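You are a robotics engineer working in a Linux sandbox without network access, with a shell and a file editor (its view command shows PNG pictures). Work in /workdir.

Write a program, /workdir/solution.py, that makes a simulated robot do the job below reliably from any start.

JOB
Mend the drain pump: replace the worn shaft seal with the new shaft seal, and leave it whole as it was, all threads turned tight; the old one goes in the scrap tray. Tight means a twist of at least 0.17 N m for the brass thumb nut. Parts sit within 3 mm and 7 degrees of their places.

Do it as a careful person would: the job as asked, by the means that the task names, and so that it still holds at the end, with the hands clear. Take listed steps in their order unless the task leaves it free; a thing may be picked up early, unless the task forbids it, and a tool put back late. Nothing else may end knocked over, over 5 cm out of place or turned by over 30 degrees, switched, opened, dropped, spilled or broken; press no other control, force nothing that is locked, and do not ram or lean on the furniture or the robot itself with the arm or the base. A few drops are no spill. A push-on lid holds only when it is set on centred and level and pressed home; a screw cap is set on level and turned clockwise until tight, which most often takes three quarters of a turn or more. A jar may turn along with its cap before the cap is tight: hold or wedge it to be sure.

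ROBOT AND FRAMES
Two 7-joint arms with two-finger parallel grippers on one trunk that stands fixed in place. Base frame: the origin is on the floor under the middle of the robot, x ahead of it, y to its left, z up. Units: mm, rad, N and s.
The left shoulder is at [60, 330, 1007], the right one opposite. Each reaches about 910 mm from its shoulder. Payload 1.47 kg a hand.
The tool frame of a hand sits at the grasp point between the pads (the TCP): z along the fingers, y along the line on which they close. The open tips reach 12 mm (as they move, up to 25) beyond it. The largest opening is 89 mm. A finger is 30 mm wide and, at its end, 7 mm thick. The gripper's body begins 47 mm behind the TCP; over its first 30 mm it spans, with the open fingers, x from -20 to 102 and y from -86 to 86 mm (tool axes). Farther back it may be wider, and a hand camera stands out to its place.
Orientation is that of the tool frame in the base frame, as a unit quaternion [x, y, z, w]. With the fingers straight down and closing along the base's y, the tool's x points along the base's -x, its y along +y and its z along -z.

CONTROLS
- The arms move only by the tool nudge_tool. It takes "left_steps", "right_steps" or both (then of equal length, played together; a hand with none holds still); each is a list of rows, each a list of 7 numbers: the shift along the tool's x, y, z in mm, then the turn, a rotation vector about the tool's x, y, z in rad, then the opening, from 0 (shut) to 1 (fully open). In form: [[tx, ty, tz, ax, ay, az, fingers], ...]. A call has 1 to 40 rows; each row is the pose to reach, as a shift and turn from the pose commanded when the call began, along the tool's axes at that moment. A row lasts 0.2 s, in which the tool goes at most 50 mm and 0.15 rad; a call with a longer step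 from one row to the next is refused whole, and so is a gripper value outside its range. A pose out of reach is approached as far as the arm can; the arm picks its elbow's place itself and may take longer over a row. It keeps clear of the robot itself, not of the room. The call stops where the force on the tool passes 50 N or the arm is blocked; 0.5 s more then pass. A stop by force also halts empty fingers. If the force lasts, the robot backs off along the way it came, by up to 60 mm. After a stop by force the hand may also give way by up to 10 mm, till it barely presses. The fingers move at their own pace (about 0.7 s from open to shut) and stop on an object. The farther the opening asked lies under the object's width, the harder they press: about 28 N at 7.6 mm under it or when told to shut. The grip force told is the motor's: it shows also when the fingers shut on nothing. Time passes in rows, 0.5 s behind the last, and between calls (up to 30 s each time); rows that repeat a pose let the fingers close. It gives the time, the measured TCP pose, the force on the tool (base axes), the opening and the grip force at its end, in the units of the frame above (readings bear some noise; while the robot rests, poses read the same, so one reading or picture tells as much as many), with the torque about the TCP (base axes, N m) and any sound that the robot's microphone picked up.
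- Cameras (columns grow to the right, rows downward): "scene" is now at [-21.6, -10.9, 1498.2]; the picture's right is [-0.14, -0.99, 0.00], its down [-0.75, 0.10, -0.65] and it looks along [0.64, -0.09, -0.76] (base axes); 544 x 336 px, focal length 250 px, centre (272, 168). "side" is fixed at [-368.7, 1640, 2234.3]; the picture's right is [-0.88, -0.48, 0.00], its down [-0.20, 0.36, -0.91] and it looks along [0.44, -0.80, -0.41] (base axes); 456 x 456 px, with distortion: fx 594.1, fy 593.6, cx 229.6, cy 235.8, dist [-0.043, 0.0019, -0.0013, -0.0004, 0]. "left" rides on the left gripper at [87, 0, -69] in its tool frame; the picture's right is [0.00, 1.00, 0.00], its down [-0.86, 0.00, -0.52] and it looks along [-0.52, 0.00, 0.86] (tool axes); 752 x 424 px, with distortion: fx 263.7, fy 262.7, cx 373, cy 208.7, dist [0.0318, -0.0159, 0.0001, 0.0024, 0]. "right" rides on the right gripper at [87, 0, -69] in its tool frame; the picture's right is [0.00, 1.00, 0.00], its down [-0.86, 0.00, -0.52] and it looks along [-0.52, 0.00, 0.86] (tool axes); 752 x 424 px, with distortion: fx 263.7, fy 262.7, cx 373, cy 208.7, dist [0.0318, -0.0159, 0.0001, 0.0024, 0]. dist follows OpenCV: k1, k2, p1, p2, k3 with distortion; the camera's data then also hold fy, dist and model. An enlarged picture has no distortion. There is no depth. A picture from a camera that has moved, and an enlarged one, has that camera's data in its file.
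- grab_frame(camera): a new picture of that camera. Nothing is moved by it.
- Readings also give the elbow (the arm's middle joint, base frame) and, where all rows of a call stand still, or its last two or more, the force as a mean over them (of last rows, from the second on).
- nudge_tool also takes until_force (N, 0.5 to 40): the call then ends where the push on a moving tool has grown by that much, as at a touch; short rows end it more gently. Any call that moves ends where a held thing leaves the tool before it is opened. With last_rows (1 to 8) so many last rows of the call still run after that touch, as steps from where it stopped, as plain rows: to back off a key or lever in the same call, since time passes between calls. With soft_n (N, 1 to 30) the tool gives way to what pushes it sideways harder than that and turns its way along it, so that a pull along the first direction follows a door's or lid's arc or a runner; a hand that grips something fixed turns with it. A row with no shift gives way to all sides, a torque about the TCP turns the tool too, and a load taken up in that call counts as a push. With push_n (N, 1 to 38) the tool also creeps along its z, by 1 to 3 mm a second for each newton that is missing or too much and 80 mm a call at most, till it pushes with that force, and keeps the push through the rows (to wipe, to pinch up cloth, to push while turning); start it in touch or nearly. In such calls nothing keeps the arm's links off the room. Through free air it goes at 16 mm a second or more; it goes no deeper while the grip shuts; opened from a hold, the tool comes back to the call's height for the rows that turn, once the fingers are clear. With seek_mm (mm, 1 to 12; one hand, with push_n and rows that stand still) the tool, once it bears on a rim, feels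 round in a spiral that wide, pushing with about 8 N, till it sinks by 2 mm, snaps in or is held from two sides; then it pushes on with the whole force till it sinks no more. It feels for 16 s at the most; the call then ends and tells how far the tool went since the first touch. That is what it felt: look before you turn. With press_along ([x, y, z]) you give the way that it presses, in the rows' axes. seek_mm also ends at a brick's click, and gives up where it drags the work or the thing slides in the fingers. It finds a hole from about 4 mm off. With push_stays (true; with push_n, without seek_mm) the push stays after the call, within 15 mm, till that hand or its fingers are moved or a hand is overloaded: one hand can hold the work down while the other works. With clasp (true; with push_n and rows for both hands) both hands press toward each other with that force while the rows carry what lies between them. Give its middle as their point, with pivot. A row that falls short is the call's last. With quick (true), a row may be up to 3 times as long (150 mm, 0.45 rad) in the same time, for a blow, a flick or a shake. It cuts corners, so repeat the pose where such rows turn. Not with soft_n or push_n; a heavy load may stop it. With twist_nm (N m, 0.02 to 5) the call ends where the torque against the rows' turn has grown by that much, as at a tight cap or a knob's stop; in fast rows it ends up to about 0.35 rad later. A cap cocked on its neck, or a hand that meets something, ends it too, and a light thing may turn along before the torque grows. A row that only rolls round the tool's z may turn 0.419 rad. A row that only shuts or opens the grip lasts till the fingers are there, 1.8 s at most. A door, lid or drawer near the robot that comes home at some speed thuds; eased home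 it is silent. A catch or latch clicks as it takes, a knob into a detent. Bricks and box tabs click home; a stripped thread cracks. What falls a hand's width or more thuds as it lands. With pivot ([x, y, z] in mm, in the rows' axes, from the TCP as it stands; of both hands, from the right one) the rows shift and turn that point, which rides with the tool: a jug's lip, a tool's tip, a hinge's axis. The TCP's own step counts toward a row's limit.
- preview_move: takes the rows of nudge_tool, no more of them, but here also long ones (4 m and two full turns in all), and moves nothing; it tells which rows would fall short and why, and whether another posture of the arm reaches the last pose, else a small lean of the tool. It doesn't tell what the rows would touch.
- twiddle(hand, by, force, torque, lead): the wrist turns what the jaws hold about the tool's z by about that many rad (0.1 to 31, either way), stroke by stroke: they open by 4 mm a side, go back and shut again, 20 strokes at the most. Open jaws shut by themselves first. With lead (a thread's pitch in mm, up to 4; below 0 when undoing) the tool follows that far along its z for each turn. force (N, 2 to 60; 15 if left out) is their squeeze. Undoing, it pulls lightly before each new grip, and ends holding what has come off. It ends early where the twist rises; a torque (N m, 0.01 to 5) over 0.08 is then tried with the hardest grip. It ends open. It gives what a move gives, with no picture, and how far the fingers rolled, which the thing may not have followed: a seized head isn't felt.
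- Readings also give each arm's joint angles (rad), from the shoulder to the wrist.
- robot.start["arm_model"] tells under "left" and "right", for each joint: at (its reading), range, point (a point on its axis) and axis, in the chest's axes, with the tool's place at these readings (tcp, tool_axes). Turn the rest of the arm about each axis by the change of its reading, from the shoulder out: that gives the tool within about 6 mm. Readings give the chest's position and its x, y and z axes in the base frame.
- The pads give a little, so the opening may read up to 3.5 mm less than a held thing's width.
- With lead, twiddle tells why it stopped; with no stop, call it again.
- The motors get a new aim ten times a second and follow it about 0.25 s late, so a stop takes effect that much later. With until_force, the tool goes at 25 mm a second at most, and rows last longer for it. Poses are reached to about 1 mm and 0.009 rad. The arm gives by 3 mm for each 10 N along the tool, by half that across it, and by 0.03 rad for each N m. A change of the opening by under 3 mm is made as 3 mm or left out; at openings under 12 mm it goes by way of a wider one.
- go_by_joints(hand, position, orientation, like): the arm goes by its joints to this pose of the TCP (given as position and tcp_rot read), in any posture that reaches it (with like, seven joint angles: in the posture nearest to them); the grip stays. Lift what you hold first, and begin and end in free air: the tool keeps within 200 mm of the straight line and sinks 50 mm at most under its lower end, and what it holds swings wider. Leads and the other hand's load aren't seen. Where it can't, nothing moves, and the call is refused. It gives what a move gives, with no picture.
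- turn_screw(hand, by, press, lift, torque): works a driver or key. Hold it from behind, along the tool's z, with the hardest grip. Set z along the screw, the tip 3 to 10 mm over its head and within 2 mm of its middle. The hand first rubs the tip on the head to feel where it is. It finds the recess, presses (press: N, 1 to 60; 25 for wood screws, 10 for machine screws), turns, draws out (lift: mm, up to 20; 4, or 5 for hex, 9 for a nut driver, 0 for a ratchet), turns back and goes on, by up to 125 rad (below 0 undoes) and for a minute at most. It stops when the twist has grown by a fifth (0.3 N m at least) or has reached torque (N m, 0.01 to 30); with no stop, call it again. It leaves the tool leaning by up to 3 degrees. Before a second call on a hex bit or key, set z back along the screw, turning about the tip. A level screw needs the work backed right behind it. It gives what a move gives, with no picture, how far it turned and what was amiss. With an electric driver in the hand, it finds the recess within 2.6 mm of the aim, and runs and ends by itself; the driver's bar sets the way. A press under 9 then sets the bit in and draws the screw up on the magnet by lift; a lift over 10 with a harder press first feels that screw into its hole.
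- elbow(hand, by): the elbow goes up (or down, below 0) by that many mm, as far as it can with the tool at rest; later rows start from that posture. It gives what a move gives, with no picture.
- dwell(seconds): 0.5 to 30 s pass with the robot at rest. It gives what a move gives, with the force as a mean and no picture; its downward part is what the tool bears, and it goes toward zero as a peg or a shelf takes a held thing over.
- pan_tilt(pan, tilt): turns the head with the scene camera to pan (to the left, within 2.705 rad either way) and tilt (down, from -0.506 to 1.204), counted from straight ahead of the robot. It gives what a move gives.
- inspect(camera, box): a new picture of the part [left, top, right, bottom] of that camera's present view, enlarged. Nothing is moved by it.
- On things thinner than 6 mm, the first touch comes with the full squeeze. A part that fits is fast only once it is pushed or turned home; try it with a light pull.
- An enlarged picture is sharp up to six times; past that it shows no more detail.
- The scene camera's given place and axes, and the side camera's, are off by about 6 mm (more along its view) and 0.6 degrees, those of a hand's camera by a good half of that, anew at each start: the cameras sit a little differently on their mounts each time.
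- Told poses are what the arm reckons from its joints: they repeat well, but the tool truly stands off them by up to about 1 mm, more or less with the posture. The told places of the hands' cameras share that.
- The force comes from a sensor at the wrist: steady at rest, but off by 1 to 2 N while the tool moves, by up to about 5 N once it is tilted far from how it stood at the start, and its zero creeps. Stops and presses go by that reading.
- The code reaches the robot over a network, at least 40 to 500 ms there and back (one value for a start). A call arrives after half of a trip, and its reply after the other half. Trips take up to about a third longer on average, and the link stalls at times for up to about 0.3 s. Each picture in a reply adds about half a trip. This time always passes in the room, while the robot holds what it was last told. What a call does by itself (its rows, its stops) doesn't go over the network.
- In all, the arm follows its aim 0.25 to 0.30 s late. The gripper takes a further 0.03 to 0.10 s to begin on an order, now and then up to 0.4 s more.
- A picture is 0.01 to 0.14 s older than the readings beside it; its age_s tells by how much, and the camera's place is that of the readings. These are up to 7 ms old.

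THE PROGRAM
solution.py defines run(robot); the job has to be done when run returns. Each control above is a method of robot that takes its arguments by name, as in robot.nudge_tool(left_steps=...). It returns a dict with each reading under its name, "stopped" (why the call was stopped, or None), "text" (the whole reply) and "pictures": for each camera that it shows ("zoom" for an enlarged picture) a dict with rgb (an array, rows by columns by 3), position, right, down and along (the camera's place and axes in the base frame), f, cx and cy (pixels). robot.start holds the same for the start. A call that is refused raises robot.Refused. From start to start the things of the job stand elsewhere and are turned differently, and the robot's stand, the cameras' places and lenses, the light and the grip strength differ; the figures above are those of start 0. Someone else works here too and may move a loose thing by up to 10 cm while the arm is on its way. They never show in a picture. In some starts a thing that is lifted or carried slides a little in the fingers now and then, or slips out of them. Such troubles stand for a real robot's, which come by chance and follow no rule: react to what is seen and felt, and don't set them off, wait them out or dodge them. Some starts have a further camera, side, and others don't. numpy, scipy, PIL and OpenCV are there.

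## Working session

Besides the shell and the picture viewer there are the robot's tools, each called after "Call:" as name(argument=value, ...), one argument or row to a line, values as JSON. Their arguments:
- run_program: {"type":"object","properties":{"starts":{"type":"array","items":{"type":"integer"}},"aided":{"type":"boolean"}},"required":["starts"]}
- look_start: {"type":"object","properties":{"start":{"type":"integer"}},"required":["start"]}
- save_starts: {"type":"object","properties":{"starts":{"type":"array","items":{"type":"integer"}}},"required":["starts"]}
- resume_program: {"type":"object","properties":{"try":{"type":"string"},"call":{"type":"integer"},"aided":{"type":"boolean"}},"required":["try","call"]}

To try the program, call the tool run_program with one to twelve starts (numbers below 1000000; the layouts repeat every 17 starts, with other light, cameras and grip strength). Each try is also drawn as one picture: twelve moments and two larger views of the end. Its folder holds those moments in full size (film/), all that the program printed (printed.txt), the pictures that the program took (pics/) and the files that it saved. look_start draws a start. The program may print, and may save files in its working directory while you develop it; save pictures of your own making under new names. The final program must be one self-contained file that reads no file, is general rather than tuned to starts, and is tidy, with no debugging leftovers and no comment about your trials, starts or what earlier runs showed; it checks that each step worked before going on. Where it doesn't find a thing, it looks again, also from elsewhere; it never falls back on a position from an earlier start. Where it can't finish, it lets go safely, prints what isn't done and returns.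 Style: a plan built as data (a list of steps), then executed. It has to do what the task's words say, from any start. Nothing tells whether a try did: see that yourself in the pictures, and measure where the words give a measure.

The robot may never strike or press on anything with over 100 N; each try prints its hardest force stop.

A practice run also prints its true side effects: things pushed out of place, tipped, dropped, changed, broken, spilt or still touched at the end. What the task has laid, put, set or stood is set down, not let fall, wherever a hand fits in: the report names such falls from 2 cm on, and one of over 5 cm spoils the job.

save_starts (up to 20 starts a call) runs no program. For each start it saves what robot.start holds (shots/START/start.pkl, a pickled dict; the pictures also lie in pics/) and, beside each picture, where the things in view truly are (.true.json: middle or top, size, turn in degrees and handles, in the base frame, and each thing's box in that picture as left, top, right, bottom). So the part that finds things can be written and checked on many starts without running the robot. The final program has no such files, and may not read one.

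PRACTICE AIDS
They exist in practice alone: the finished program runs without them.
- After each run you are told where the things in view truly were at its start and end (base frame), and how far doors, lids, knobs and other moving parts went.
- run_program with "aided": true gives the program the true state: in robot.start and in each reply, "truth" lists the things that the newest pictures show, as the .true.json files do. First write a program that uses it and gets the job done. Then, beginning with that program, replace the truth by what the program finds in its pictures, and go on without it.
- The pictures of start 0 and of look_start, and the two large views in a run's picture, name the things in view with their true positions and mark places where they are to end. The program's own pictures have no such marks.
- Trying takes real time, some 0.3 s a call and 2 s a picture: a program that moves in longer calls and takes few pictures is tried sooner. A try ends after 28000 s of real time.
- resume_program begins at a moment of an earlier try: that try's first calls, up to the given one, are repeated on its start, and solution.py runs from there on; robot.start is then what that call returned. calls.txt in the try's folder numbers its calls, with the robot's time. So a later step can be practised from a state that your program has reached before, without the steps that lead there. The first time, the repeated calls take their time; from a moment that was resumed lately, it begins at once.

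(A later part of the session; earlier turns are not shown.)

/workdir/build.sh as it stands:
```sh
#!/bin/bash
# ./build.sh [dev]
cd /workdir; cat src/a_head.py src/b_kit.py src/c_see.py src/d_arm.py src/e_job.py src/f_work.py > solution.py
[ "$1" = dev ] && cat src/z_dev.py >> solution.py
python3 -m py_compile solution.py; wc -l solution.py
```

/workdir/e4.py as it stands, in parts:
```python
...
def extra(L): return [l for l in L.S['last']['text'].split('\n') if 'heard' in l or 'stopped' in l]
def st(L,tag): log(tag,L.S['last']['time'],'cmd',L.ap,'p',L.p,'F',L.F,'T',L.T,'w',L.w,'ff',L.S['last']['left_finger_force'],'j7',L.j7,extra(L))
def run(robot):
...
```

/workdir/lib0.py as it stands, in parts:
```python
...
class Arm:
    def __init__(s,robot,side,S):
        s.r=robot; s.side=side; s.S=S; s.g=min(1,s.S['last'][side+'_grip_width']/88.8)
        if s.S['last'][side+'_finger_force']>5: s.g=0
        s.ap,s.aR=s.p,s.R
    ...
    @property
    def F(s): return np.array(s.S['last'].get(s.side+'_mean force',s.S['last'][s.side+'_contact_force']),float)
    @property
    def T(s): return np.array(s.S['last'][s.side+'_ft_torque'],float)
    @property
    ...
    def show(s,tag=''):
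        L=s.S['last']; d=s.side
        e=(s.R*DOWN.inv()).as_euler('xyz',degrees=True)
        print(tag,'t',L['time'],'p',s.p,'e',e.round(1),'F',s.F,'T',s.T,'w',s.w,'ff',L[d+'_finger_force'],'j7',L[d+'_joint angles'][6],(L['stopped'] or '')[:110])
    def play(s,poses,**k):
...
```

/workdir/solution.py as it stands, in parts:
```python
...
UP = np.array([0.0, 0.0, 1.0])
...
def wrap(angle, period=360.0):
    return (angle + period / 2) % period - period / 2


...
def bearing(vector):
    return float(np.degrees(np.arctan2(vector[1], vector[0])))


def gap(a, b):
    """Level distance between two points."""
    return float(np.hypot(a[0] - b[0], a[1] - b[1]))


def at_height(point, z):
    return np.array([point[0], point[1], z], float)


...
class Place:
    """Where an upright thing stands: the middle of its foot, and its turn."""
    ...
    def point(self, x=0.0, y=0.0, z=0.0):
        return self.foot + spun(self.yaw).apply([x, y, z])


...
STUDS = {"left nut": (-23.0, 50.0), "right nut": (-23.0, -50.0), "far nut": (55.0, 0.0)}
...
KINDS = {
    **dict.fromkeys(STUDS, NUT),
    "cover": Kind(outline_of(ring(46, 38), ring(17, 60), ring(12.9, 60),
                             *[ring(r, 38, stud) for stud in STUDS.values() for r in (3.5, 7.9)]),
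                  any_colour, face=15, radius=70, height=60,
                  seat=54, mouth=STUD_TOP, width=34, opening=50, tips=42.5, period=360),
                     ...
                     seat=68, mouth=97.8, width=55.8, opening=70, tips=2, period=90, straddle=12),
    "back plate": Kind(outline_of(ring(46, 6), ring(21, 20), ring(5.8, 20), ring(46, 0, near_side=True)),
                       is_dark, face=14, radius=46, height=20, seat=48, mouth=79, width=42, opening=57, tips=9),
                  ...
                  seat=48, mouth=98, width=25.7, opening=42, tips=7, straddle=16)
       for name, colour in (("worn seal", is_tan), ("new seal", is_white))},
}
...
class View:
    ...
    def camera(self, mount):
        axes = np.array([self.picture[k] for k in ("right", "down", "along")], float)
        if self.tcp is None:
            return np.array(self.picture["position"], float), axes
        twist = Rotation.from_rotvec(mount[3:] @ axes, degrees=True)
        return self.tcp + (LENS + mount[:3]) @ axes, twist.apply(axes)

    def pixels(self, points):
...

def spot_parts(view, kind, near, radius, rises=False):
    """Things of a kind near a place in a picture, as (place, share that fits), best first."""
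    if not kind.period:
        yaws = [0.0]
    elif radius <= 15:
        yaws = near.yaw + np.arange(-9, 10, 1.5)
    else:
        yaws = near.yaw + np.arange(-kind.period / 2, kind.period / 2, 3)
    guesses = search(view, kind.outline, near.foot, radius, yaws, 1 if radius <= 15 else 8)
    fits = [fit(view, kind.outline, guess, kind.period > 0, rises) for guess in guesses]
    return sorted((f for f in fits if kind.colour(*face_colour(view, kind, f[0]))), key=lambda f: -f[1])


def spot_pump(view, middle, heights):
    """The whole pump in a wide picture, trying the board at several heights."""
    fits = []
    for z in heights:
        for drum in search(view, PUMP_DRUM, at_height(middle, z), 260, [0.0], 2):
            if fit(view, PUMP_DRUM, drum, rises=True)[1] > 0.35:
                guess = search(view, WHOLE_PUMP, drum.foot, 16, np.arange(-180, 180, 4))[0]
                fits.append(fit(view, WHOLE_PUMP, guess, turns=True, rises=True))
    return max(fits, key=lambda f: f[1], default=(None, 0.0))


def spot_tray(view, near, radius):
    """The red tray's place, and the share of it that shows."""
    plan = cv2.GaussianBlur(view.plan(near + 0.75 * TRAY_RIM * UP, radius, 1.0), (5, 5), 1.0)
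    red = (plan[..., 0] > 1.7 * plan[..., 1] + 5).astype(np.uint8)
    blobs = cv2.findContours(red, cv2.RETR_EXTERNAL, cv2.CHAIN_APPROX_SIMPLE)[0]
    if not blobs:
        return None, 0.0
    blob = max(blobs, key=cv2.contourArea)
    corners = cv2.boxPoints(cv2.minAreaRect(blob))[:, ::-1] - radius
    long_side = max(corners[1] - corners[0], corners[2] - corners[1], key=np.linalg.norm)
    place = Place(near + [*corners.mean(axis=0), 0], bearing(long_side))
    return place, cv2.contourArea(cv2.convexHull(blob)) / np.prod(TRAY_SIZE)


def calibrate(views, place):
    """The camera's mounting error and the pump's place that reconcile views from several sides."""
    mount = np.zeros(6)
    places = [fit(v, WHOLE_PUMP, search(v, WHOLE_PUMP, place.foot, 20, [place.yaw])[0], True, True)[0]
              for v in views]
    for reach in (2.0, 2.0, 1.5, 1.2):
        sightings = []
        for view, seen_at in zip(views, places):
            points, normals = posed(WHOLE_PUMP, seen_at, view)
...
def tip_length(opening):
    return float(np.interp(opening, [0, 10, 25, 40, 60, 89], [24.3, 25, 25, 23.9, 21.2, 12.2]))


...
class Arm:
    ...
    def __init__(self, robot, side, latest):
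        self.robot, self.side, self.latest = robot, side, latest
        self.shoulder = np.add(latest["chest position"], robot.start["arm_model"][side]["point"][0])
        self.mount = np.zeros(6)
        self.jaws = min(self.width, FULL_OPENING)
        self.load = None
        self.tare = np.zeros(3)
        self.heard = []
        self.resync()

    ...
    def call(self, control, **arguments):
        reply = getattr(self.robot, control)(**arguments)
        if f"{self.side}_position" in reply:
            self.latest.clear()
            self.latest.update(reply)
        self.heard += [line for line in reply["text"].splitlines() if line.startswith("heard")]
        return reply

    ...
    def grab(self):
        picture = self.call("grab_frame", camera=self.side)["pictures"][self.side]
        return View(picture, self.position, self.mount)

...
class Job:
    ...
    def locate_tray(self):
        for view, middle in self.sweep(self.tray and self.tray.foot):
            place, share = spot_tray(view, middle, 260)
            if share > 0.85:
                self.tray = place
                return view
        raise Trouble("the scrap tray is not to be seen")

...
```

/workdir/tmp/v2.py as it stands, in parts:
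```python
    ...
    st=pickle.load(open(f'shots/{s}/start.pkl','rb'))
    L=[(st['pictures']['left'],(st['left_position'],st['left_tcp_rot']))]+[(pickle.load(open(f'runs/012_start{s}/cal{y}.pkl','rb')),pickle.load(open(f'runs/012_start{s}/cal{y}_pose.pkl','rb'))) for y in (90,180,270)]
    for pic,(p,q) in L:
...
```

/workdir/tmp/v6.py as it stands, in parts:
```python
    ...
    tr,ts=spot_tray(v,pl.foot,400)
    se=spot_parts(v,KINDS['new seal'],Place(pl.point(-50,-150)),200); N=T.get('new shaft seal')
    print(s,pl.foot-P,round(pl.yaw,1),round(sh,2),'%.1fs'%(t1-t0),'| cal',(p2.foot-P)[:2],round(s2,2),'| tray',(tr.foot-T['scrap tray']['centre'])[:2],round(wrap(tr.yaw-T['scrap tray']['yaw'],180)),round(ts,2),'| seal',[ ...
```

```bash
mkdir -p /workdir/tmp/mock && cd /workdir && cat > tmp/mock.py <<'E'
import sys,pickle,json,os,time
import numpy as np
from scipy.spatial.transform import Rotation as R
start=int(sys.argv[1]); os.makedirs(f'/workdir/tmp/mock/{start}',exist_ok=True); os.chdir(f'/workdir/tmp/mock/{start}')
G={}; exec(compile(open('/workdir/solution.py').read(),'/workdir/solution.py','exec'),G); globals().update({k:v for k,v in G.items() if not k.startswith('__') and k!='run'})
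S=pickle.load(open(f'/workdir/shots/{start}/start.pkl','rb'))
th={}
for c in ('scene','left','right','side'):
    p=f'/workdir/shots/{start}/pics/000_{c}.true.json'
    if os.path.exists(p):
        for t in json.load(open(p))['things']:
            if 'centre' in t: th.setdefault(t['name'],t)
P=Place(np.array([*th['back plate']['centre'][:2],740.]),0.)
T=Place(np.array([*th['scrap tray']['centre'][:2],740.]),th['scrap tray']['yaw'])
W={n:Place(P.point(*STUDS.get(n,(0,0)),k.seat),0.) for n,k in KINDS.items()}
W['new seal']=Place(np.array([*th['new shaft seal']['centre'][:2],740.]),0.)
SLIP=[int(a) for a in sys.argv[2:]]
class Refused(Exception): pass
class Rob:
    Refused=Refused
    def __init__(s):
        s.start=S; s.t=0; s.n=0; s.H={}; s.lifts=0
        for h in('left','right'):
            s.H[h]=dict(aim=np.array(S[h+'_position'],float),p=np.array(S[h+'_position'],float),r=R.from_quat(S[h+'_tcp_rot']),w=88.8,held=None,F=np.zeros(3),roll=0.,sh=np.add(S['chest position'],S['arm_model'][h]['point'][0]),tz=0)
    def yaw(s,H): return bearing(H['r'].apply([0,1,0]))-90
    def rep(s,stopped=None,text=''):
        d=dict(stopped=stopped,text=text,time=s.t); d['chest position']=S['chest position']
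        for h,H in s.H.items():
            d.update({h+'_position':H['p'].round(1).tolist(),h+'_tcp_rot':H['r'].as_quat().tolist(),h+'_contact_force':H['F'].tolist(),h+'_ft_torque':[0,0,H['tz']],h+'_grip_width':H['w'],h+'_finger_force':0,
                      h+'_joint angles':[0]*6+[np.radians(H['roll'])*(1 if h=='left' else -1)]})
        return d
    def go_by_joints(s,hand,position,orientation,like):
        H=s.H[hand]; H['aim']=np.array(position); H['p']=H['aim'].copy(); H['r']=R.from_quat(orientation); H['roll']=0; s.t+=5; return s.rep()
    def pic(s,h):
        H=s.H[h]; ax=H['r'].apply([[0,1,0],[-.856,0,-.517],[-.517,0,.856]])
        return {**S['pictures'][h],'position':H['p']+H['r'].apply([87,0,-69]),'right':ax[0],'down':ax[1],'along':ax[2]}
    def grab_frame(s,camera): s.t+=.5; return {**s.rep(),'pictures':{camera:s.pic(camera)}}
    def inspect(s,camera,box):
        assert 0<=box[0]<box[2]<=752 and 0<=box[1]<box[3]<=424,box
        s.t+=.5; return {'text':'','stopped':None,'pictures':{'zoom':s.pic(camera)}}
    def support(s,n,foot):
        if n in STUDS:
            for k,st in STUDS.items():
                if gap(foot,P.point(*st))<3: return 740+getattr(W[n],'thread',97.7)
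        elif gap(foot,P.foot)<3: return 740+KINDS[n].seat
        if gap(foot,T.foot)<45: return 744
        return 740
    def nudge_tool(s,left_steps=None,right_steps=None,until_force=None,twist_nm=None,quick=False):
        h='left' if left_steps else 'right'; rows=np.array(left_steps or right_steps); H=s.H[h]; s.n+=1
        assert 1<=len(rows)<=40,len(rows)
        if twist_nm is not None: assert .02<=twist_nm<=5
        prev=np.zeros(7); k=3 if quick else 1
        for r in rows:
            d=(R.from_rotvec(prev[3:6]).inv()*R.from_rotvec(r[3:6])).as_rotvec(); pure=np.abs(d[:2]).max()<1e-6 and np.linalg.norm(r[:3]-prev[:3])<1e-6
            assert np.linalg.norm(r[:3]-prev[:3])<=50*k and np.linalg.norm(d)<=max(.15*k,.419*pure)+1e-6 and 0<=r[6]<=1,(prev,r)
            prev=r
        a0,r0=H['aim'],H['r']; stopped=None; text=''
        for r in rows:
            s.t+=.2; y0=s.yaw(H); o0=bearing(H['aim']-H['sh'])
            H['aim']=a0+r0.apply(r[:3]); H['r']=r0*R.from_rotvec(r[3:6]); dy=wrap(s.yaw(H)-y0); H['roll']+=dy-wrap(bearing(H['aim']-H['sh'])-o0)
            if abs(H['roll'])>172: print('ROLL',h,H['roll'],'call',G['_T']['n'])
            along=H['r'].apply(UP); wr=H['aim']-247*along-H['sh']
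            if 648.8-np.hypot(wr@along,np.linalg.norm(np.cross(wr,along))-76)<-1: print('REACH',h,H['aim'],'call',G['_T']['n'])
            w=r[6]*88.8; H['p']=H['aim'].copy(); H['F']=np.zeros(3); n=H['held']
            if n and w>KINDS[n].width+1:
                sp=s.support(n,W[n].foot)
                if W[n].foot[2]-sp>3: print('DROP',n,W[n].foot[2]-sp)
                W[n].foot[2]=sp; H['held']=n=None
            if n:
                foot=H['p']+H['r'].apply(H['rel']); W[n].yaw+=dy
                if n in STUDS and any(gap(foot,P.point(*st))<3 for st in STUDS.values()) and W[n].foot[2]<740+98:
                    t0=getattr(W[n],'thread',97.7); t=t0+dy/360; H['tz']=0
                    if t<92: t=92; stopped='the torque grew' if twist_nm else None
                    W[n].thread=min(t,97.7)
                    if t<97.7:
                        e=740+t-foot[2]; H['p'][2]+=e; foot[2]+=e; H['F'][2]=1.4*e
                e=s.support(n,foot)-foot[2]
                if e>0:
                    H['p'][2]+=e; foot[2]+=e; H['F'][2]=1.4*e
                    if n=='cap' and e>9 and gap(foot,P.foot)<3: text='heard: snap'
                if W[n].foot[2]<790<=foot[2] and gap(foot,P.foot)>100:
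                    s.lifts+=1
                    if s.lifts in SLIP: print('SLIP',n); H['held']=None; foot[2]=740; foot[0]+=8; H['w']=w
                W[n].foot=foot
            else:
                tip=H['p']+H['r'].apply([0,0,tip_length(max(w,min(H['w'],56)))]); low=tip[2]-15*np.sqrt(max(0,1-along[2]**2))
                c=[m for m in W if gap(W[m].foot,tip)<8 and W[m].foot[2]+KINDS[m].height>low>W[m].foot[2] and w<KINDS[m].width<H['w'] and m!=s.H['left' if h=='right' else 'right']['held']]
                if c and not rows[:,:3].any() or c and c[0] in STUDS:
                    n=H['held']=max(c,key=lambda m:W[m].foot[2]); H['rel']=H['r'].inv().apply(W[n].foot-H['p']); H['w']=KINDS[n].width-1
                else:
                    H['w']=w; tops=[740]+[W[m].foot[2]+KINDS[m].height for m in W if gap(W[m].foot,tip)<8 and w<KINDS[m].width]+[788]*(gap(tip,P.foot)<85 and h=='right')
                    e=max(tops)-low
                    if e>0: H['p'][2]+=e; H['F'][2]=1.4*e
            if until_force and H['F'][2]>until_force: stopped='push grew; row\'s line'; H['aim']=H['p'].copy(); H['F']*=0
            if H['F'][2]>45: print('HIT',h,H['p'],G['_T']['n'])
            if stopped: break
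        s.t+=.8
        return s.rep(stopped,text)
cp=lambda p:Place(p.foot.copy(),p.yaw)
G['spot_pump']=lambda v,m,h:(cp(P),.5)
G['calibrate']=lambda v,p:(np.zeros(6),cp(P),.5)
G['search']=lambda v,o,near,r,y,c=1:[cp(P)]
G['fit']=lambda v,o,p,turns=False,rises=False:(cp(p),.6)
G['spot_tray']=lambda v,n,r:(cp(T),1.) if gap(n,T.foot)<220 else (None,0.)
def sp(v,kind,near,radius,rises=False):
    out=[]
    for n,p in W.items():
        if KINDS[n] is kind and gap(p.foot,near.foot)<radius and p.foot[2]<750:
            u,w=v.pixels(p.foot)
            if 0<u<752 and 0<w<424: out.append((Place(at_height(p.foot,near.foot[2]),near.yaw+wrap(p.yaw-near.yaw,kind.period or 1)),.6))
            else: print('OUT OF VIEW',n,u,w)
    return out
G['spot_parts']=sp
r=Rob(); t0=time.time(); G['run'](r)
print(start,'sim %.0f s'%r.t,'nudges',r.n,'calls',G['_T']['n'],'cpu %.0f'%(time.time()-t0),'off:',{n:(p.foot-P.point(*STUDS.get(n,(0,0)),KINDS[n].seat)).round(0).tolist() for n,p in W.items() if n!='worn seal' and np.linalg.norm(p.foot-P.point(*STUDS.get(n,(0,0)),KINDS[n].seat))>1.5},'worn-tray',(W['worn seal'].foot-T.foot).round(0))
E
./build.sh dev; timeout 300 python3 tmp/mock.py 0 2>&1 | tail -30
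```

```text
1336 solution.py
unscrew left nut: the left nut is not between the jaws
unscrew left nut: the left nut is not on its stud
unscrew left nut: the left nut is not on its stud
unscrew left nut: the left nut is not on its stud
Not done: unscrew left nut; unscrew right nut; unscrew far nut; take off cover; take off cap; take off impeller; take off back plate; take off worn seal; scrap worn seal; put on new seal; put on back plate; put on impeller; put on cap; put on cover; screw on left nut; screw on right nut; screw on far nut; tighten left nut; tighten right nut; tighten far nut; finish
0 sim 123 s nudges 56 calls 78 cpu 0 off: {'left nut': [0.0, 0.0, 6.0], 'new seal': [44.0, -112.0, -48.0]} worn-tray [146. 169.  48.]
```

```bash
cd /workdir && sed -i "s/^SLIP=/for n in STUDS: W[n].thread=92.\nSLIP=/" tmp/mock.py && timeout 300 python3 tmp/mock.py 0 2>&1 | tail -30; grep -n "TROUBLE" tmp/mock/0/log.txt | head -3
```

```text
take off cover: the cover could not be gripped
take off cover: the cover could not be gripped
take off cover: the cover could not be gripped
take off cover: the cover could not be gripped
Not done: take off cover; take off cap; take off impeller; take off back plate; take off worn seal; scrap worn seal; put on new seal; put on back plate; put on impeller; put on cap; put on cover; screw on left nut; screw on right nut; screw on far nut; tighten left nut; tighten right nut; tighten far nut; finish
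0 sim 440 s nudges 209 calls 237 cpu 0 off: {'left nut': [-152.0, 85.0, -92.0], 'right nut': [-152.0, 245.0, -92.0], 'far nut': [-230.0, 255.0, -92.0], 'new seal': [44.0, -112.0, -48.0]} worn-tray [146. 169.  48.]
251:  400.2 TROUBLE Trouble('the cover could not be gripped') at [('take_off', 1095)]
271:  412.4 TROUBLE Trouble('the cover could not be gripped') at [('take_off', 1095)]
291:  424.6 TROUBLE Trouble('the cover could not be gripped') at [('take_off', 1095)]
```

```bash
cd /workdir && sed -n 1,110p tmp/mock/0/log.txt | cut -c1-200; sed -n 232,252p tmp/mock/0/log.txt | cut -c1-200
```

```text
    0.0 STEP get ready call 0
    5.0   #1 r 1 [0 0 0 0 0 0 0] go_by_joints p [ 430.1 -390.  1037.1] F [0. 0. 0.] Tz 0 w 88.8 ff 0 roll 0 
    6.2   #2 r 2 [ 0.  0.  0. -0.  0.  0.  1.]  p [ 430.1 -390.  1037.1] F [0. 0. 0.] Tz 0 w 88.8 ff 0 roll 0 
   11.2   #3 l 1 [0 0 0 0 0 0 0] go_by_joints p [ 430.1  390.  1037.1] F [0. 0. 0.] Tz 0 w 88.8 ff 0 roll 0 
   12.4   #4 l 2 [ 0.  0.  0. -0. -0. -0.  1.]  p [ 430.1  390.  1037.1] F [0. 0. 0.] Tz 0 w 88.8 ff 0 roll 0 
   12.4 STEP find pump call 4
   15.0   #5 l 9 [ 71.64 303.17  62.1   -0.13   0.42   0.59   0.  ]  p [549.3 102.2 975. ] F [0. 0. 0.] Tz 0 w 0.0 ff 0 roll -0 
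   15.5   #6 grab_frame left tcp [549.3 102.2 975. ] mount [0. 0. 0. 0. 0. 0.] 
   15.5 STEP measure pump call 6
   18.5   #7 l 11 [83.42 16.13 94.07 -0.25 -0.39  1.12  1.  ]  p [647.1  38.9 925. ] F [0. 0. 0.] Tz 0 w 88.8 ff 0 roll -64 
   19.0   #8 grab_frame left tcp [647.1  38.9 925. ] mount [0. 0. 0. 0. 0. 0.] 
   19.0   #9 inspect left tcp [647.1  38.9 925. ] mount [0. 0. 0. 0. 0. 0.] [219, 14, 464, 282]
   22.9   #10 l 13 [ 0.01  0.01  0.    0.   -0.   -1.57  1.  ]  p [647.1  38.9 925. ] F [0. 0. 0.] Tz 0 w 88.8 ff 0 roll 26 
   23.4   #11 grab_frame left tcp [647.1  38.9 925. ] mount [0. 0. 0. 0. 0. 0.] 
   23.4   #12 inspect left tcp [647.1  38.9 925. ] mount [0. 0. 0. 0. 0. 0.] [263, 0, 516, 274]
   27.3   #13 l 13 [-0.01  0.01 -0.   -0.   -0.   -1.57  1.  ]  p [647.1  38.9 925. ] F [0. 0. 0.] Tz 0 w 88.8 ff 0 roll 116 
   27.8   #14 grab_frame left tcp [647.1  38.9 925. ] mount [0. 0. 0. 0. 0. 0.] 
   27.8   #15 inspect left tcp [647.1  38.9 925. ] mount [0. 0. 0. 0. 0. 0.] [287, 41, 518, 299]
   27.8 > touch_top [665.  30. 854.] 25 25 16 3
   27.8 < lean [665.  30. 854.] 891.00 16 3 = 0
   31.7   #16 l 13 [-8.89 17.91 34.   -0.   -0.    1.57  0.18]  p [665.  30. 891.] F [0. 0. 0.] Tz 0 w 16.0 ff 0 roll 26 
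   32.9   #17 l 2 [  0.     0.   -13.    -0.    -0.    -0.     0.18]  p [665.  30. 904.] F [0. 0. 0.] Tz 0 w 16.0 ff 0 roll 26 
   34.3   #18 l 3 [0.   0.   0.   0.   0.   0.   0.18]  p [665.  30. 904.] F [0. 0. 0.] Tz 0 w 16.0 ff 0 roll 26 
   37.3   #19 l 20 [ 0.    0.   50.    0.    0.    0.    0.18] {'until_force': '3'} p [665.  30. 879.] F [0. 0. 0.] Tz 0 w 16.0 ff 0 roll 26 push grew; row's line
   38.7   #20 l 3 [0.   0.   1.5  0.   0.   0.   0.18]  p [665.  30. 879.] F [0.  0.  2.1] Tz 0 w 16.0 ff 0 roll 26 
   38.7 < touch_top [665.  30. 854.] 25 25 16 3 = 0.00
   40.1   #21 l 3 [ 0.    0.   -1.5   0.    0.    0.    0.18]  p [665.  30. 879.] F [0. 0. 0.] Tz 0 w 16.0 ff 0 roll 26 
   41.3   #22 l 2 [  0.     0.   -12.    -0.    -0.    -0.     0.18]  p [665.  30. 891.] F [0. 0. 0.] Tz 0 w 16.0 ff 0 roll 26 
   41.3 STEP survey call 22
   41.3 > unpin 
   44.7   #23 l 13 [-234.9  -360.   -146.1    -0.     -0.     -0.16    0.18]  p [ 430.1  390.  1037.1] F [0. 0. 0.] Tz 0 w 16.0 ff 0 roll 0 
   47.5   #24 r 10 [  83.44 -332.62   62.1     0.14    0.42   -0.62    0.  ]  p [565.7 -75.  975. ] F [0. 0. 0.] Tz 0 w 0.0 ff 0 roll 0 
   48.0   #25 grab_frame right tcp [565.7 -75.  975. ] mount [0. 0. 0. 0. 0. 0.] 
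   48.0 > unpin 
   49.6   #26 r 4 [-51.93  78.5  -24.21  -0.06  -0.     0.14   0.  ]  p [ 549.9 -170.9  975. ] F [0. 0. 0.] Tz 0 w 0.0 ff 0 roll 0 
   50.1   #27 grab_frame right tcp [ 549.9 -170.9  975. ] mount [0. 0. 0. 0. 0. 0.] 
   50.1 > find new seal right
   50.1 > unpin 
   51.3   #28 r 2 [-0. -0. -0. -0. -0. -0.  0.]  p [ 549.9 -170.9  975. ] F [0. 0. 0.] Tz 0 w 0.0 ff 0 roll 0 
   51.8   #29 grab_frame right tcp [ 549.9 -170.9  975. ] mount [0. 0. 0. 0. 0. 0.] 
   51.8 > unpin 
   53.6   #30 r 5 [ 76.75 -32.59 128.47   0.01  -0.44  -0.05   0.47]  p [ 657.6 -101.7  891. ] F [0. 0. 0.] Tz 0 w 42.0 ff 0 roll 0 
   54.1   #31 grab_frame right tcp [ 657.6 -101.7  891. ] mount [0. 0. 0. 0. 0. 0.] 
   54.1   #32 inspect right tcp [ 657.6 -101.7  891. ] mount [0. 0. 0. 0. 0. 0.] [313, 36, 433, 156]
   54.1 < find new seal right = Place([709. -82. 740.],0.00)
   54.1 STEP unscrew left nut call 32
   54.1 > locate_pump 
   57.6   #33 r 11 [-315.45  188.11 -146.1     0.     -0.      0.53    0.47]  p [ 430.1 -390.  1037.1] F [0. 0. 0.] Tz 0 w 42.0 ff 0 roll -0 
   60.8   #34 l 12 [159.44 390.56 113.1   -0.    -0.     0.16   1.  ]  p [650.  30. 924.] F [0. 0. 0.] Tz 0 w 88.8 ff 0 roll 27 
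   61.3   #35 grab_frame left tcp [650.  30. 924.] mount [0. 0. 0. 0. 0. 0.] 
   61.3   #36 inspect left tcp [650.  30. 924.] mount [0. 0. 0. 0. 0. 0.] [247, 0, 499, 277]
   61.3 < pump Place([665.  30. 740.],0.00)
   61.3 < nut_stroke left nut = (0,163.00)
   61.3 > grip left left nut Place([642.  80. 832.],0.00) 156.75 0
   63.6   #37 l 5 [ -8.   -50.    33.    -0.    -0.     0.41   0.38]  p [642.  80. 891.] F [0. 0. 0.] Tz 0 w 34.0 ff 0 roll 0 
   64.8   #38 l 2 [ 0.    0.   10.   -0.    0.   -0.    0.38]  p [642.  80. 881.] F [0. 0. 0.] Tz 0 w 34.0 ff 0 roll 0 
   66.2   #39 l 3 [0.   0.   0.   0.   0.   0.   0.38]  p [642.  80. 881.] F [0. 0. 0.] Tz 0 w 34.0 ff 0 roll 0 
   68.2   #40 l 6 [ 0.    0.   21.5   0.    0.    0.    0.38] {'until_force': '6'} p [642.   80.  859.5] F [0. 0. 0.] Tz 0 w 34.0 ff 0 roll 0 
   69.6   #41 l 3 [0. 0. 0. 0. 0. 0. 0.]  p [642.   80.  859.5] F [0. 0. 0.] Tz 0 w 23.6 ff 0 roll 0 
   69.6 < grip left left nut Place([642.  80. 832.],0.00) 156.75 0 = True
   70.8   #42 l 2 [ 0.    0.    0.   -0.    0.   -0.    0.38]  p [642.   80.  859.5] F [0. 0. 0.] Tz 0 w 34.0 ff 0 roll 0 
   73.4   #43 l 9 [0.   0.   0.   0.   0.   2.84 0.14]  p [642.   80.  859.5] F [0. 0. 0.] Tz 0 w 23.6 ff 0 roll -163 
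   77.2   #44 l 15 [ 0.    0.    0.   -0.   -0.   -5.69  0.14]  p [642.   80.  860.4] F [0.   0.   1.27] Tz 0 w 23.6 ff 0 roll 163 
   78.4   #45 l 2 [ 0.    0.   -0.91 -0.   -0.   -0.    0.38]  p [642.   80.  860.4] F [0. 0. 0.] Tz 0 w 34.0 ff 0 roll 163 
   82.4   #46 l 16 [0.   0.   0.   0.   0.   5.69 0.14]  p [642.   80.  860.4] F [0. 0. 0.] Tz 0 w 23.6 ff 0 roll -163 
   86.2   #47 l 15 [ 0.    0.    0.   -0.   -0.   -5.69  0.14]  p [642.   80.  861.3] F [0.   0.   1.27] Tz 0 w 23.6 ff 0 roll 163 
   87.4   #48 l 2 [ 0.    0.   -0.91 -0.   -0.   -0.    0.38]  p [642.   80.  861.3] F [0. 0. 0.] Tz 0 w 34.0 ff 0 roll 163 
   91.4   #49 l 16 [0.   0.   0.   0.   0.   5.69 0.14]  p [642.   80.  861.3] F [0. 0. 0.] Tz 0 w 23.6 ff 0 roll -163 
   95.2   #50 l 15 [ 0.    0.    0.   -0.   -0.   -5.69  0.14]  p [642.   80.  862.2] F [0.   0.   1.27] Tz 0 w 23.6 ff 0 roll 163 
   96.4   #51 l 2 [ 0.    0.   -0.91 -0.   -0.   -0.    0.38]  p [642.   80.  862.2] F [0. 0. 0.] Tz 0 w 34.0 ff 0 roll 163 
  100.4   #52 l 16 [0.   0.   0.   0.   0.   5.69 0.14]  p [642.   80.  862.2] F [0. 0. 0.] Tz 0 w 23.6 ff 0 roll -163 
  104.2   #53 l 15 [ 0.    0.    0.   -0.   -0.   -5.69  0.14]  p [642.   80.  863.1] F [0.   0.   1.27] Tz 0 w 23.6 ff 0 roll 163 
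  105.6   #54 l 3 [ 0.    0.   -5.    0.    0.    0.    0.14]  p [642.   80.  863.1] F [ 0.    0.   -5.73] Tz 0 w 23.6 ff 0 roll 163 
  106.8   #55 l 2 [ 0.    0.    4.09 -0.   -0.   -0.    0.38]  p [642.   80.  863.1] F [0. 0. 0.] Tz 0 w 34.0 ff 0 roll 163 
  110.8   #56 l 16 [0.   0.   0.   0.   0.   5.69 0.14]  p [642.   80.  863.1] F [0. 0. 0.] Tz 0 w 23.6 ff 0 roll -163 
  114.6   #57 l 15 [ 0.    0.    0.   -0.   -0.   -5.69  0.14]  p [642.  80. 864.] F [0.   0.   1.27] Tz 0 w 23.6 ff 0 roll 163 
  116.0   #58 l 3 [ 0.    0.   -5.    0.    0.    0.    0.14]  p [642.  80. 864.] F [ 0.    0.   -5.73] Tz 0 w 23.6 ff 0 roll 163 
  117.2   #59 l 2 [ 0.    0.    4.09 -0.   -0.    0.    0.38]  p [642.  80. 864.] F [0. 0. 0.] Tz 0 w 34.0 ff 0 roll 163 
  121.2   #60 l 16 [0.   0.   0.   0.   0.   5.69 0.14]  p [642.  80. 864.] F [0. 0. 0.] Tz 0 w 23.6 ff 0 roll -163 
  125.0   #61 l 15 [ 0.    0.    0.   -0.   -0.   -5.69  0.14]  p [642.   80.  864.9] F [0.   0.   1.27] Tz 0 w 23.6 ff 0 roll 163 
  126.4   #62 l 3 [ 0.    0.   -5.    0.    0.    0.    0.14]  p [642.   80.  864.9] F [ 0.    0.   -5.73] Tz 0 w 23.6 ff 0 roll 163 
  127.6   #63 l 2 [ 0.    0.    4.09 -0.   -0.    0.    0.38]  p [642.   80.  864.9] F [0. 0. 0.] Tz 0 w 34.0 ff 0 roll 163 
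  131.6   #64 l 16 [0.   0.   0.   0.   0.   5.69 0.14]  p [642.   80.  864.9] F [0. 0. 0.] Tz 0 w 23.6 ff 0 roll -163 
  135.4   #65 l 15 [ 0.    0.    0.   -0.   -0.   -5.69  0.14]  p [642.   80.  865.2] F [0.   0.   0.37] Tz 0 w 23.6 ff 0 roll 163 
  136.8   #66 l 3 [ 0.    0.   -5.    0.    0.    0.    0.14]  p [642.   80.  869.9] F [0. 0. 0.] Tz 0 w 23.6 ff 0 roll 163 
  138.0   #67 l 2 [  0.     0.   -10.     0.     0.     0.     0.14]  p [642.   80.  879.9] F [0. 0. 0.] Tz 0 w 23.6 ff 0 roll 163 
  140.4   #68 l 8 [0.   0.   0.   0.   0.   2.84 0.14]  p [642.   80.  879.9] F [0. 0. 0.] Tz 0 w 23.6 ff 0 roll 0 
  141.6   #69 l 2 [  0.     0.   -13.57  -0.     0.    -0.     0.14]  p [642.   80.  893.5] F [0. 0. 0.] Tz 0 w 23.6 ff 0 roll 0 
  141.6 < free_spot left left nut 180.00 = [490. 165. 740.]
  141.6 > set_down left [490. 165. 740.] 180.00
  143.6   #70 l 6 [-173.21  -18.1     0.     -0.     -0.     -0.41    0.14]  p [490.  165.  893.5] F [0. 0. 0.] Tz 0 w 23.6 ff 0 roll 21 
  145.2   #71 l 4 [  0.     0.   110.    -0.    -0.    -0.     0.14]  p [490.  165.  783.5] F [0. 0. 0.] Tz 0 w 23.6 ff 0 roll 21 
  146.6   #72 l 3 [0.   0.   0.   0.   0.   0.   0.14]  p [490.  165.  783.5] F [0. 0. 0.] Tz 0 w 23.6 ff 0 roll 21 
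  149.0   #73 l 12 [ 0.    0.   28.    0.    0.    0.    0.14] {'until_force': '3'} p [490.  165.  767.5] F [0. 0. 0.] Tz 0 w 23.6 ff 0 roll 21 push grew; row's line
  150.4   #74 l 3 [0.   0.   1.5  0.   0.   0.   0.14]  p [490.  165.  767.5] F [0.  0.  2.1] Tz 0 w 23.6 ff 0 roll 21 
  151.8   #75 l 3 [ 0.    0.   -1.5   0.    0.    0.    0.14]  p [490.  165.  767.5] F [0. 0. 0.] Tz 0 w 23.6 ff 0 roll 21 
  153.2   #76 l 3 [0.   0.   0.   0.   0.   0.   0.38]  p [490.  165.  767.5] F [0. 0. 0.] Tz 0 w 34.0 ff 0 roll 21 
  155.0   #77 l 5 [   0.      0.   -123.5    -0.     -0.     -0.      0.38]  p [490. 165. 891.] F [0. 0. 0.] Tz 0 w 34.0 ff 0 roll 21 
  155.0 STEP unscrew right nut call 77
  155.0 > locate_pump 
  157.2   #78 l 7 [160. 135. -33.  -0.  -0.  -0.   1.]  p [650.  30. 924.] F [0. 0. 0.] Tz 0 w 88.8 ff 0 roll 27 
  157.7   #79 grab_frame left tcp [650.  30. 924.] mount [0. 0. 0. 0. 0. 0.] 
  157.7   #80 inspect left tcp [650.  30. 924.] mount [0. 0. 0. 0. 0. 0.] [247, 0, 499, 277]
  157.7 < pump Place([665.  30. 740.],0.00)
  157.7 < nut_stroke right nut = (0,163.00)
  157.7 > grip left right nut Place([642. -20. 832.],0.00) 148.97 0
  160.2   #81 l 6 [-8.   50.   33.   -0.   -0.    0.54  0.38]  p [642. -20. 891.] F [0. 0. 0.] Tz 0 w 34.0 ff 0 roll 0 
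  161.4   #82 l 2 [ 0.    0.   10.   -0.    0.   -0.    0.38]  p [642. -20. 881.] F [0. 0. 0.] Tz 0 w 34.0 ff 0 roll 0 
  162.8   #83 l 3 [0.   0.   0.   0.   0.   0.   0.38]  p [642. -20. 881.] F [0. 0. 0.] Tz 0 w 34.0 ff 0 roll 0 
  164.8   #84 l 6 [ 0.    0.   21.5   0.    0.    0.    0.38] {'until_force': '6'} p [642.  -20.  859.5] F [0. 0. 0.] Tz 0 w 34.0 ff 0 roll 0 
  384.8   #195 l 3 [0.   0.   0.   0.   0.   0.   0.38]  p [485.6 285.  769.8] F [0. 0. 0.] Tz 0 w 34.0 ff 0 roll 6 
  386.6   #196 l 5 [  21.05   -0.   -119.36   -0.     -0.     -0.      0.38]  p [485.6 285.  891. ] F [0. 0. 0.] Tz 0 w 34.0 ff 0 roll 6 
  386.6 STEP take off cover call 196
  386.6 > unpin 
  386.6 > locate_pump 
  389.2   #197 l 9 [167.63 255.    -3.95  -0.    -0.17  -0.     1.  ]  p [650.  30. 924.] F [0. 0. 0.] Tz 0 w 88.8 ff 0 roll 27 
  389.7   #198 grab_frame left tcp [650.  30. 924.] mount [0. 0. 0. 0. 0. 0.] 
  389.7   #199 inspect left tcp [650.  30. 924.] mount [0. 0. 0. 0. 0. 0.] [247, 0, 499, 277]
  389.7 < pump Place([665.  30. 740.],0.00)
  389.7 < lean [665.  30. 794.] 923.50 34 = 0
  389.7 > grip left cover Place([665.  30. 794.],0.00) 180.00 0
  391.4   #200 l 2 [15.    0.   33.   -0.   -0.    0.    0.56]  p [665.  30. 891.] F [0. 0. 0.] Tz 0 w 50.0 ff 0 roll 26 
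  392.6   #201 l 2 [ 0.    0.    4.66 -0.   -0.   -0.    0.56]  p [665.   30.  886.4] F [0. 0. 0.] Tz 0 w 50.0 ff 0 roll 26 
  394.0   #202 l 3 [0.   0.   0.   0.   0.   0.   0.56]  p [665.   30.  886.4] F [0. 0. 0.] Tz 0 w 50.0 ff 0 roll 26 
  396.2   #203 l 7 [ 0.    0.   25.52  0.    0.    0.    0.56] {'until_force': '6'} p [665.   30.  860.8] F [0. 0. 0.] Tz 0 w 50.0 ff 0 roll 26 
  397.6   #204 l 3 [0. 0. 0. 0. 0. 0. 0.]  p [665.   30.  860.8] F [0. 0. 0.] Tz 0 w 17 ff 0 roll 26 
  399.0   #205 l 3 [0.   0.   0.   0.   0.   0.   0.63]  p [665.   30.  860.8] F [0. 0. 0.] Tz 0 w 56.0 ff 0 roll 26 
  400.2   #206 l 2 [  0.     0.   -30.16  -0.    -0.    -0.     0.63]  p [665.  30. 891.] F [0. 0. 0.] Tz 0 w 56.0 ff 0 roll 26 
  400.2 < grip left cover Place([665.  30. 794.],0.00) 180.00 0 = False
  400.2 TROUBLE Trouble('the cover could not be gripped') at [('take_off', 1095)]
  400.2 STEP make safe call 206
```

```bash
cd /workdir && sed -i "s/max(c,key=lambda m:W\[m\].foot\[2\])/max(c,key=lambda m:W[m].foot[2]+KINDS[m].height)/" tmp/mock.py && timeout 300 python3 tmp/mock.py 0 2>&1 | tail -30; grep -n "TROUBLE" tmp/mock/0/log.txt | head -3
```

```text
take off back plate: there is no room for the back plate
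make safe: there is no room for the back plate
make safe: there is no room for the back plate
DROP back plate 205.42595975186055
take off back plate: the back plate slipped out of the fingers
take off back plate: the back plate could not be gripped
take off back plate: the back plate could not be gripped
Not done: take off back plate; take off worn seal; scrap worn seal; put on new seal; put on back plate; put on impeller; put on cap; put on cover; screw on left nut; screw on right nut; screw on far nut; tighten left nut; tighten right nut; tighten far nut; finish
0 sim 629 s nudges 312 calls 357 cpu 1 off: {'left nut': [-152.0, 85.0, -92.0], 'right nut': [-152.0, 245.0, -92.0], 'far nut': [-230.0, 255.0, -92.0], 'cover': [30.0, 245.0, -54.0], 'cap': [-45.0, 135.0, -88.0], 'impeller': [-95.0, 272.0, -68.0], 'back plate': [-236.0, 324.0, -48.0], 'new seal': [44.0, -112.0, -48.0]} worn-tray [146. 169.  48.]
375:  548.8 TROUBLE Trouble('there is no room for the back plate') at [('take_off', 1103), ('park', 876), ('free_spot', 719)]
377:  548.8 TROUBLE Trouble('there is no room for the back plate') at [('make_safe', 1234), ('park', 876), ('free_spot', 719)]
379:  548.8 TROUBLE Trouble('there is no room for the back plate') at [('make_safe', 1234), ('park', 876), ('free_spot', 719)]
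```

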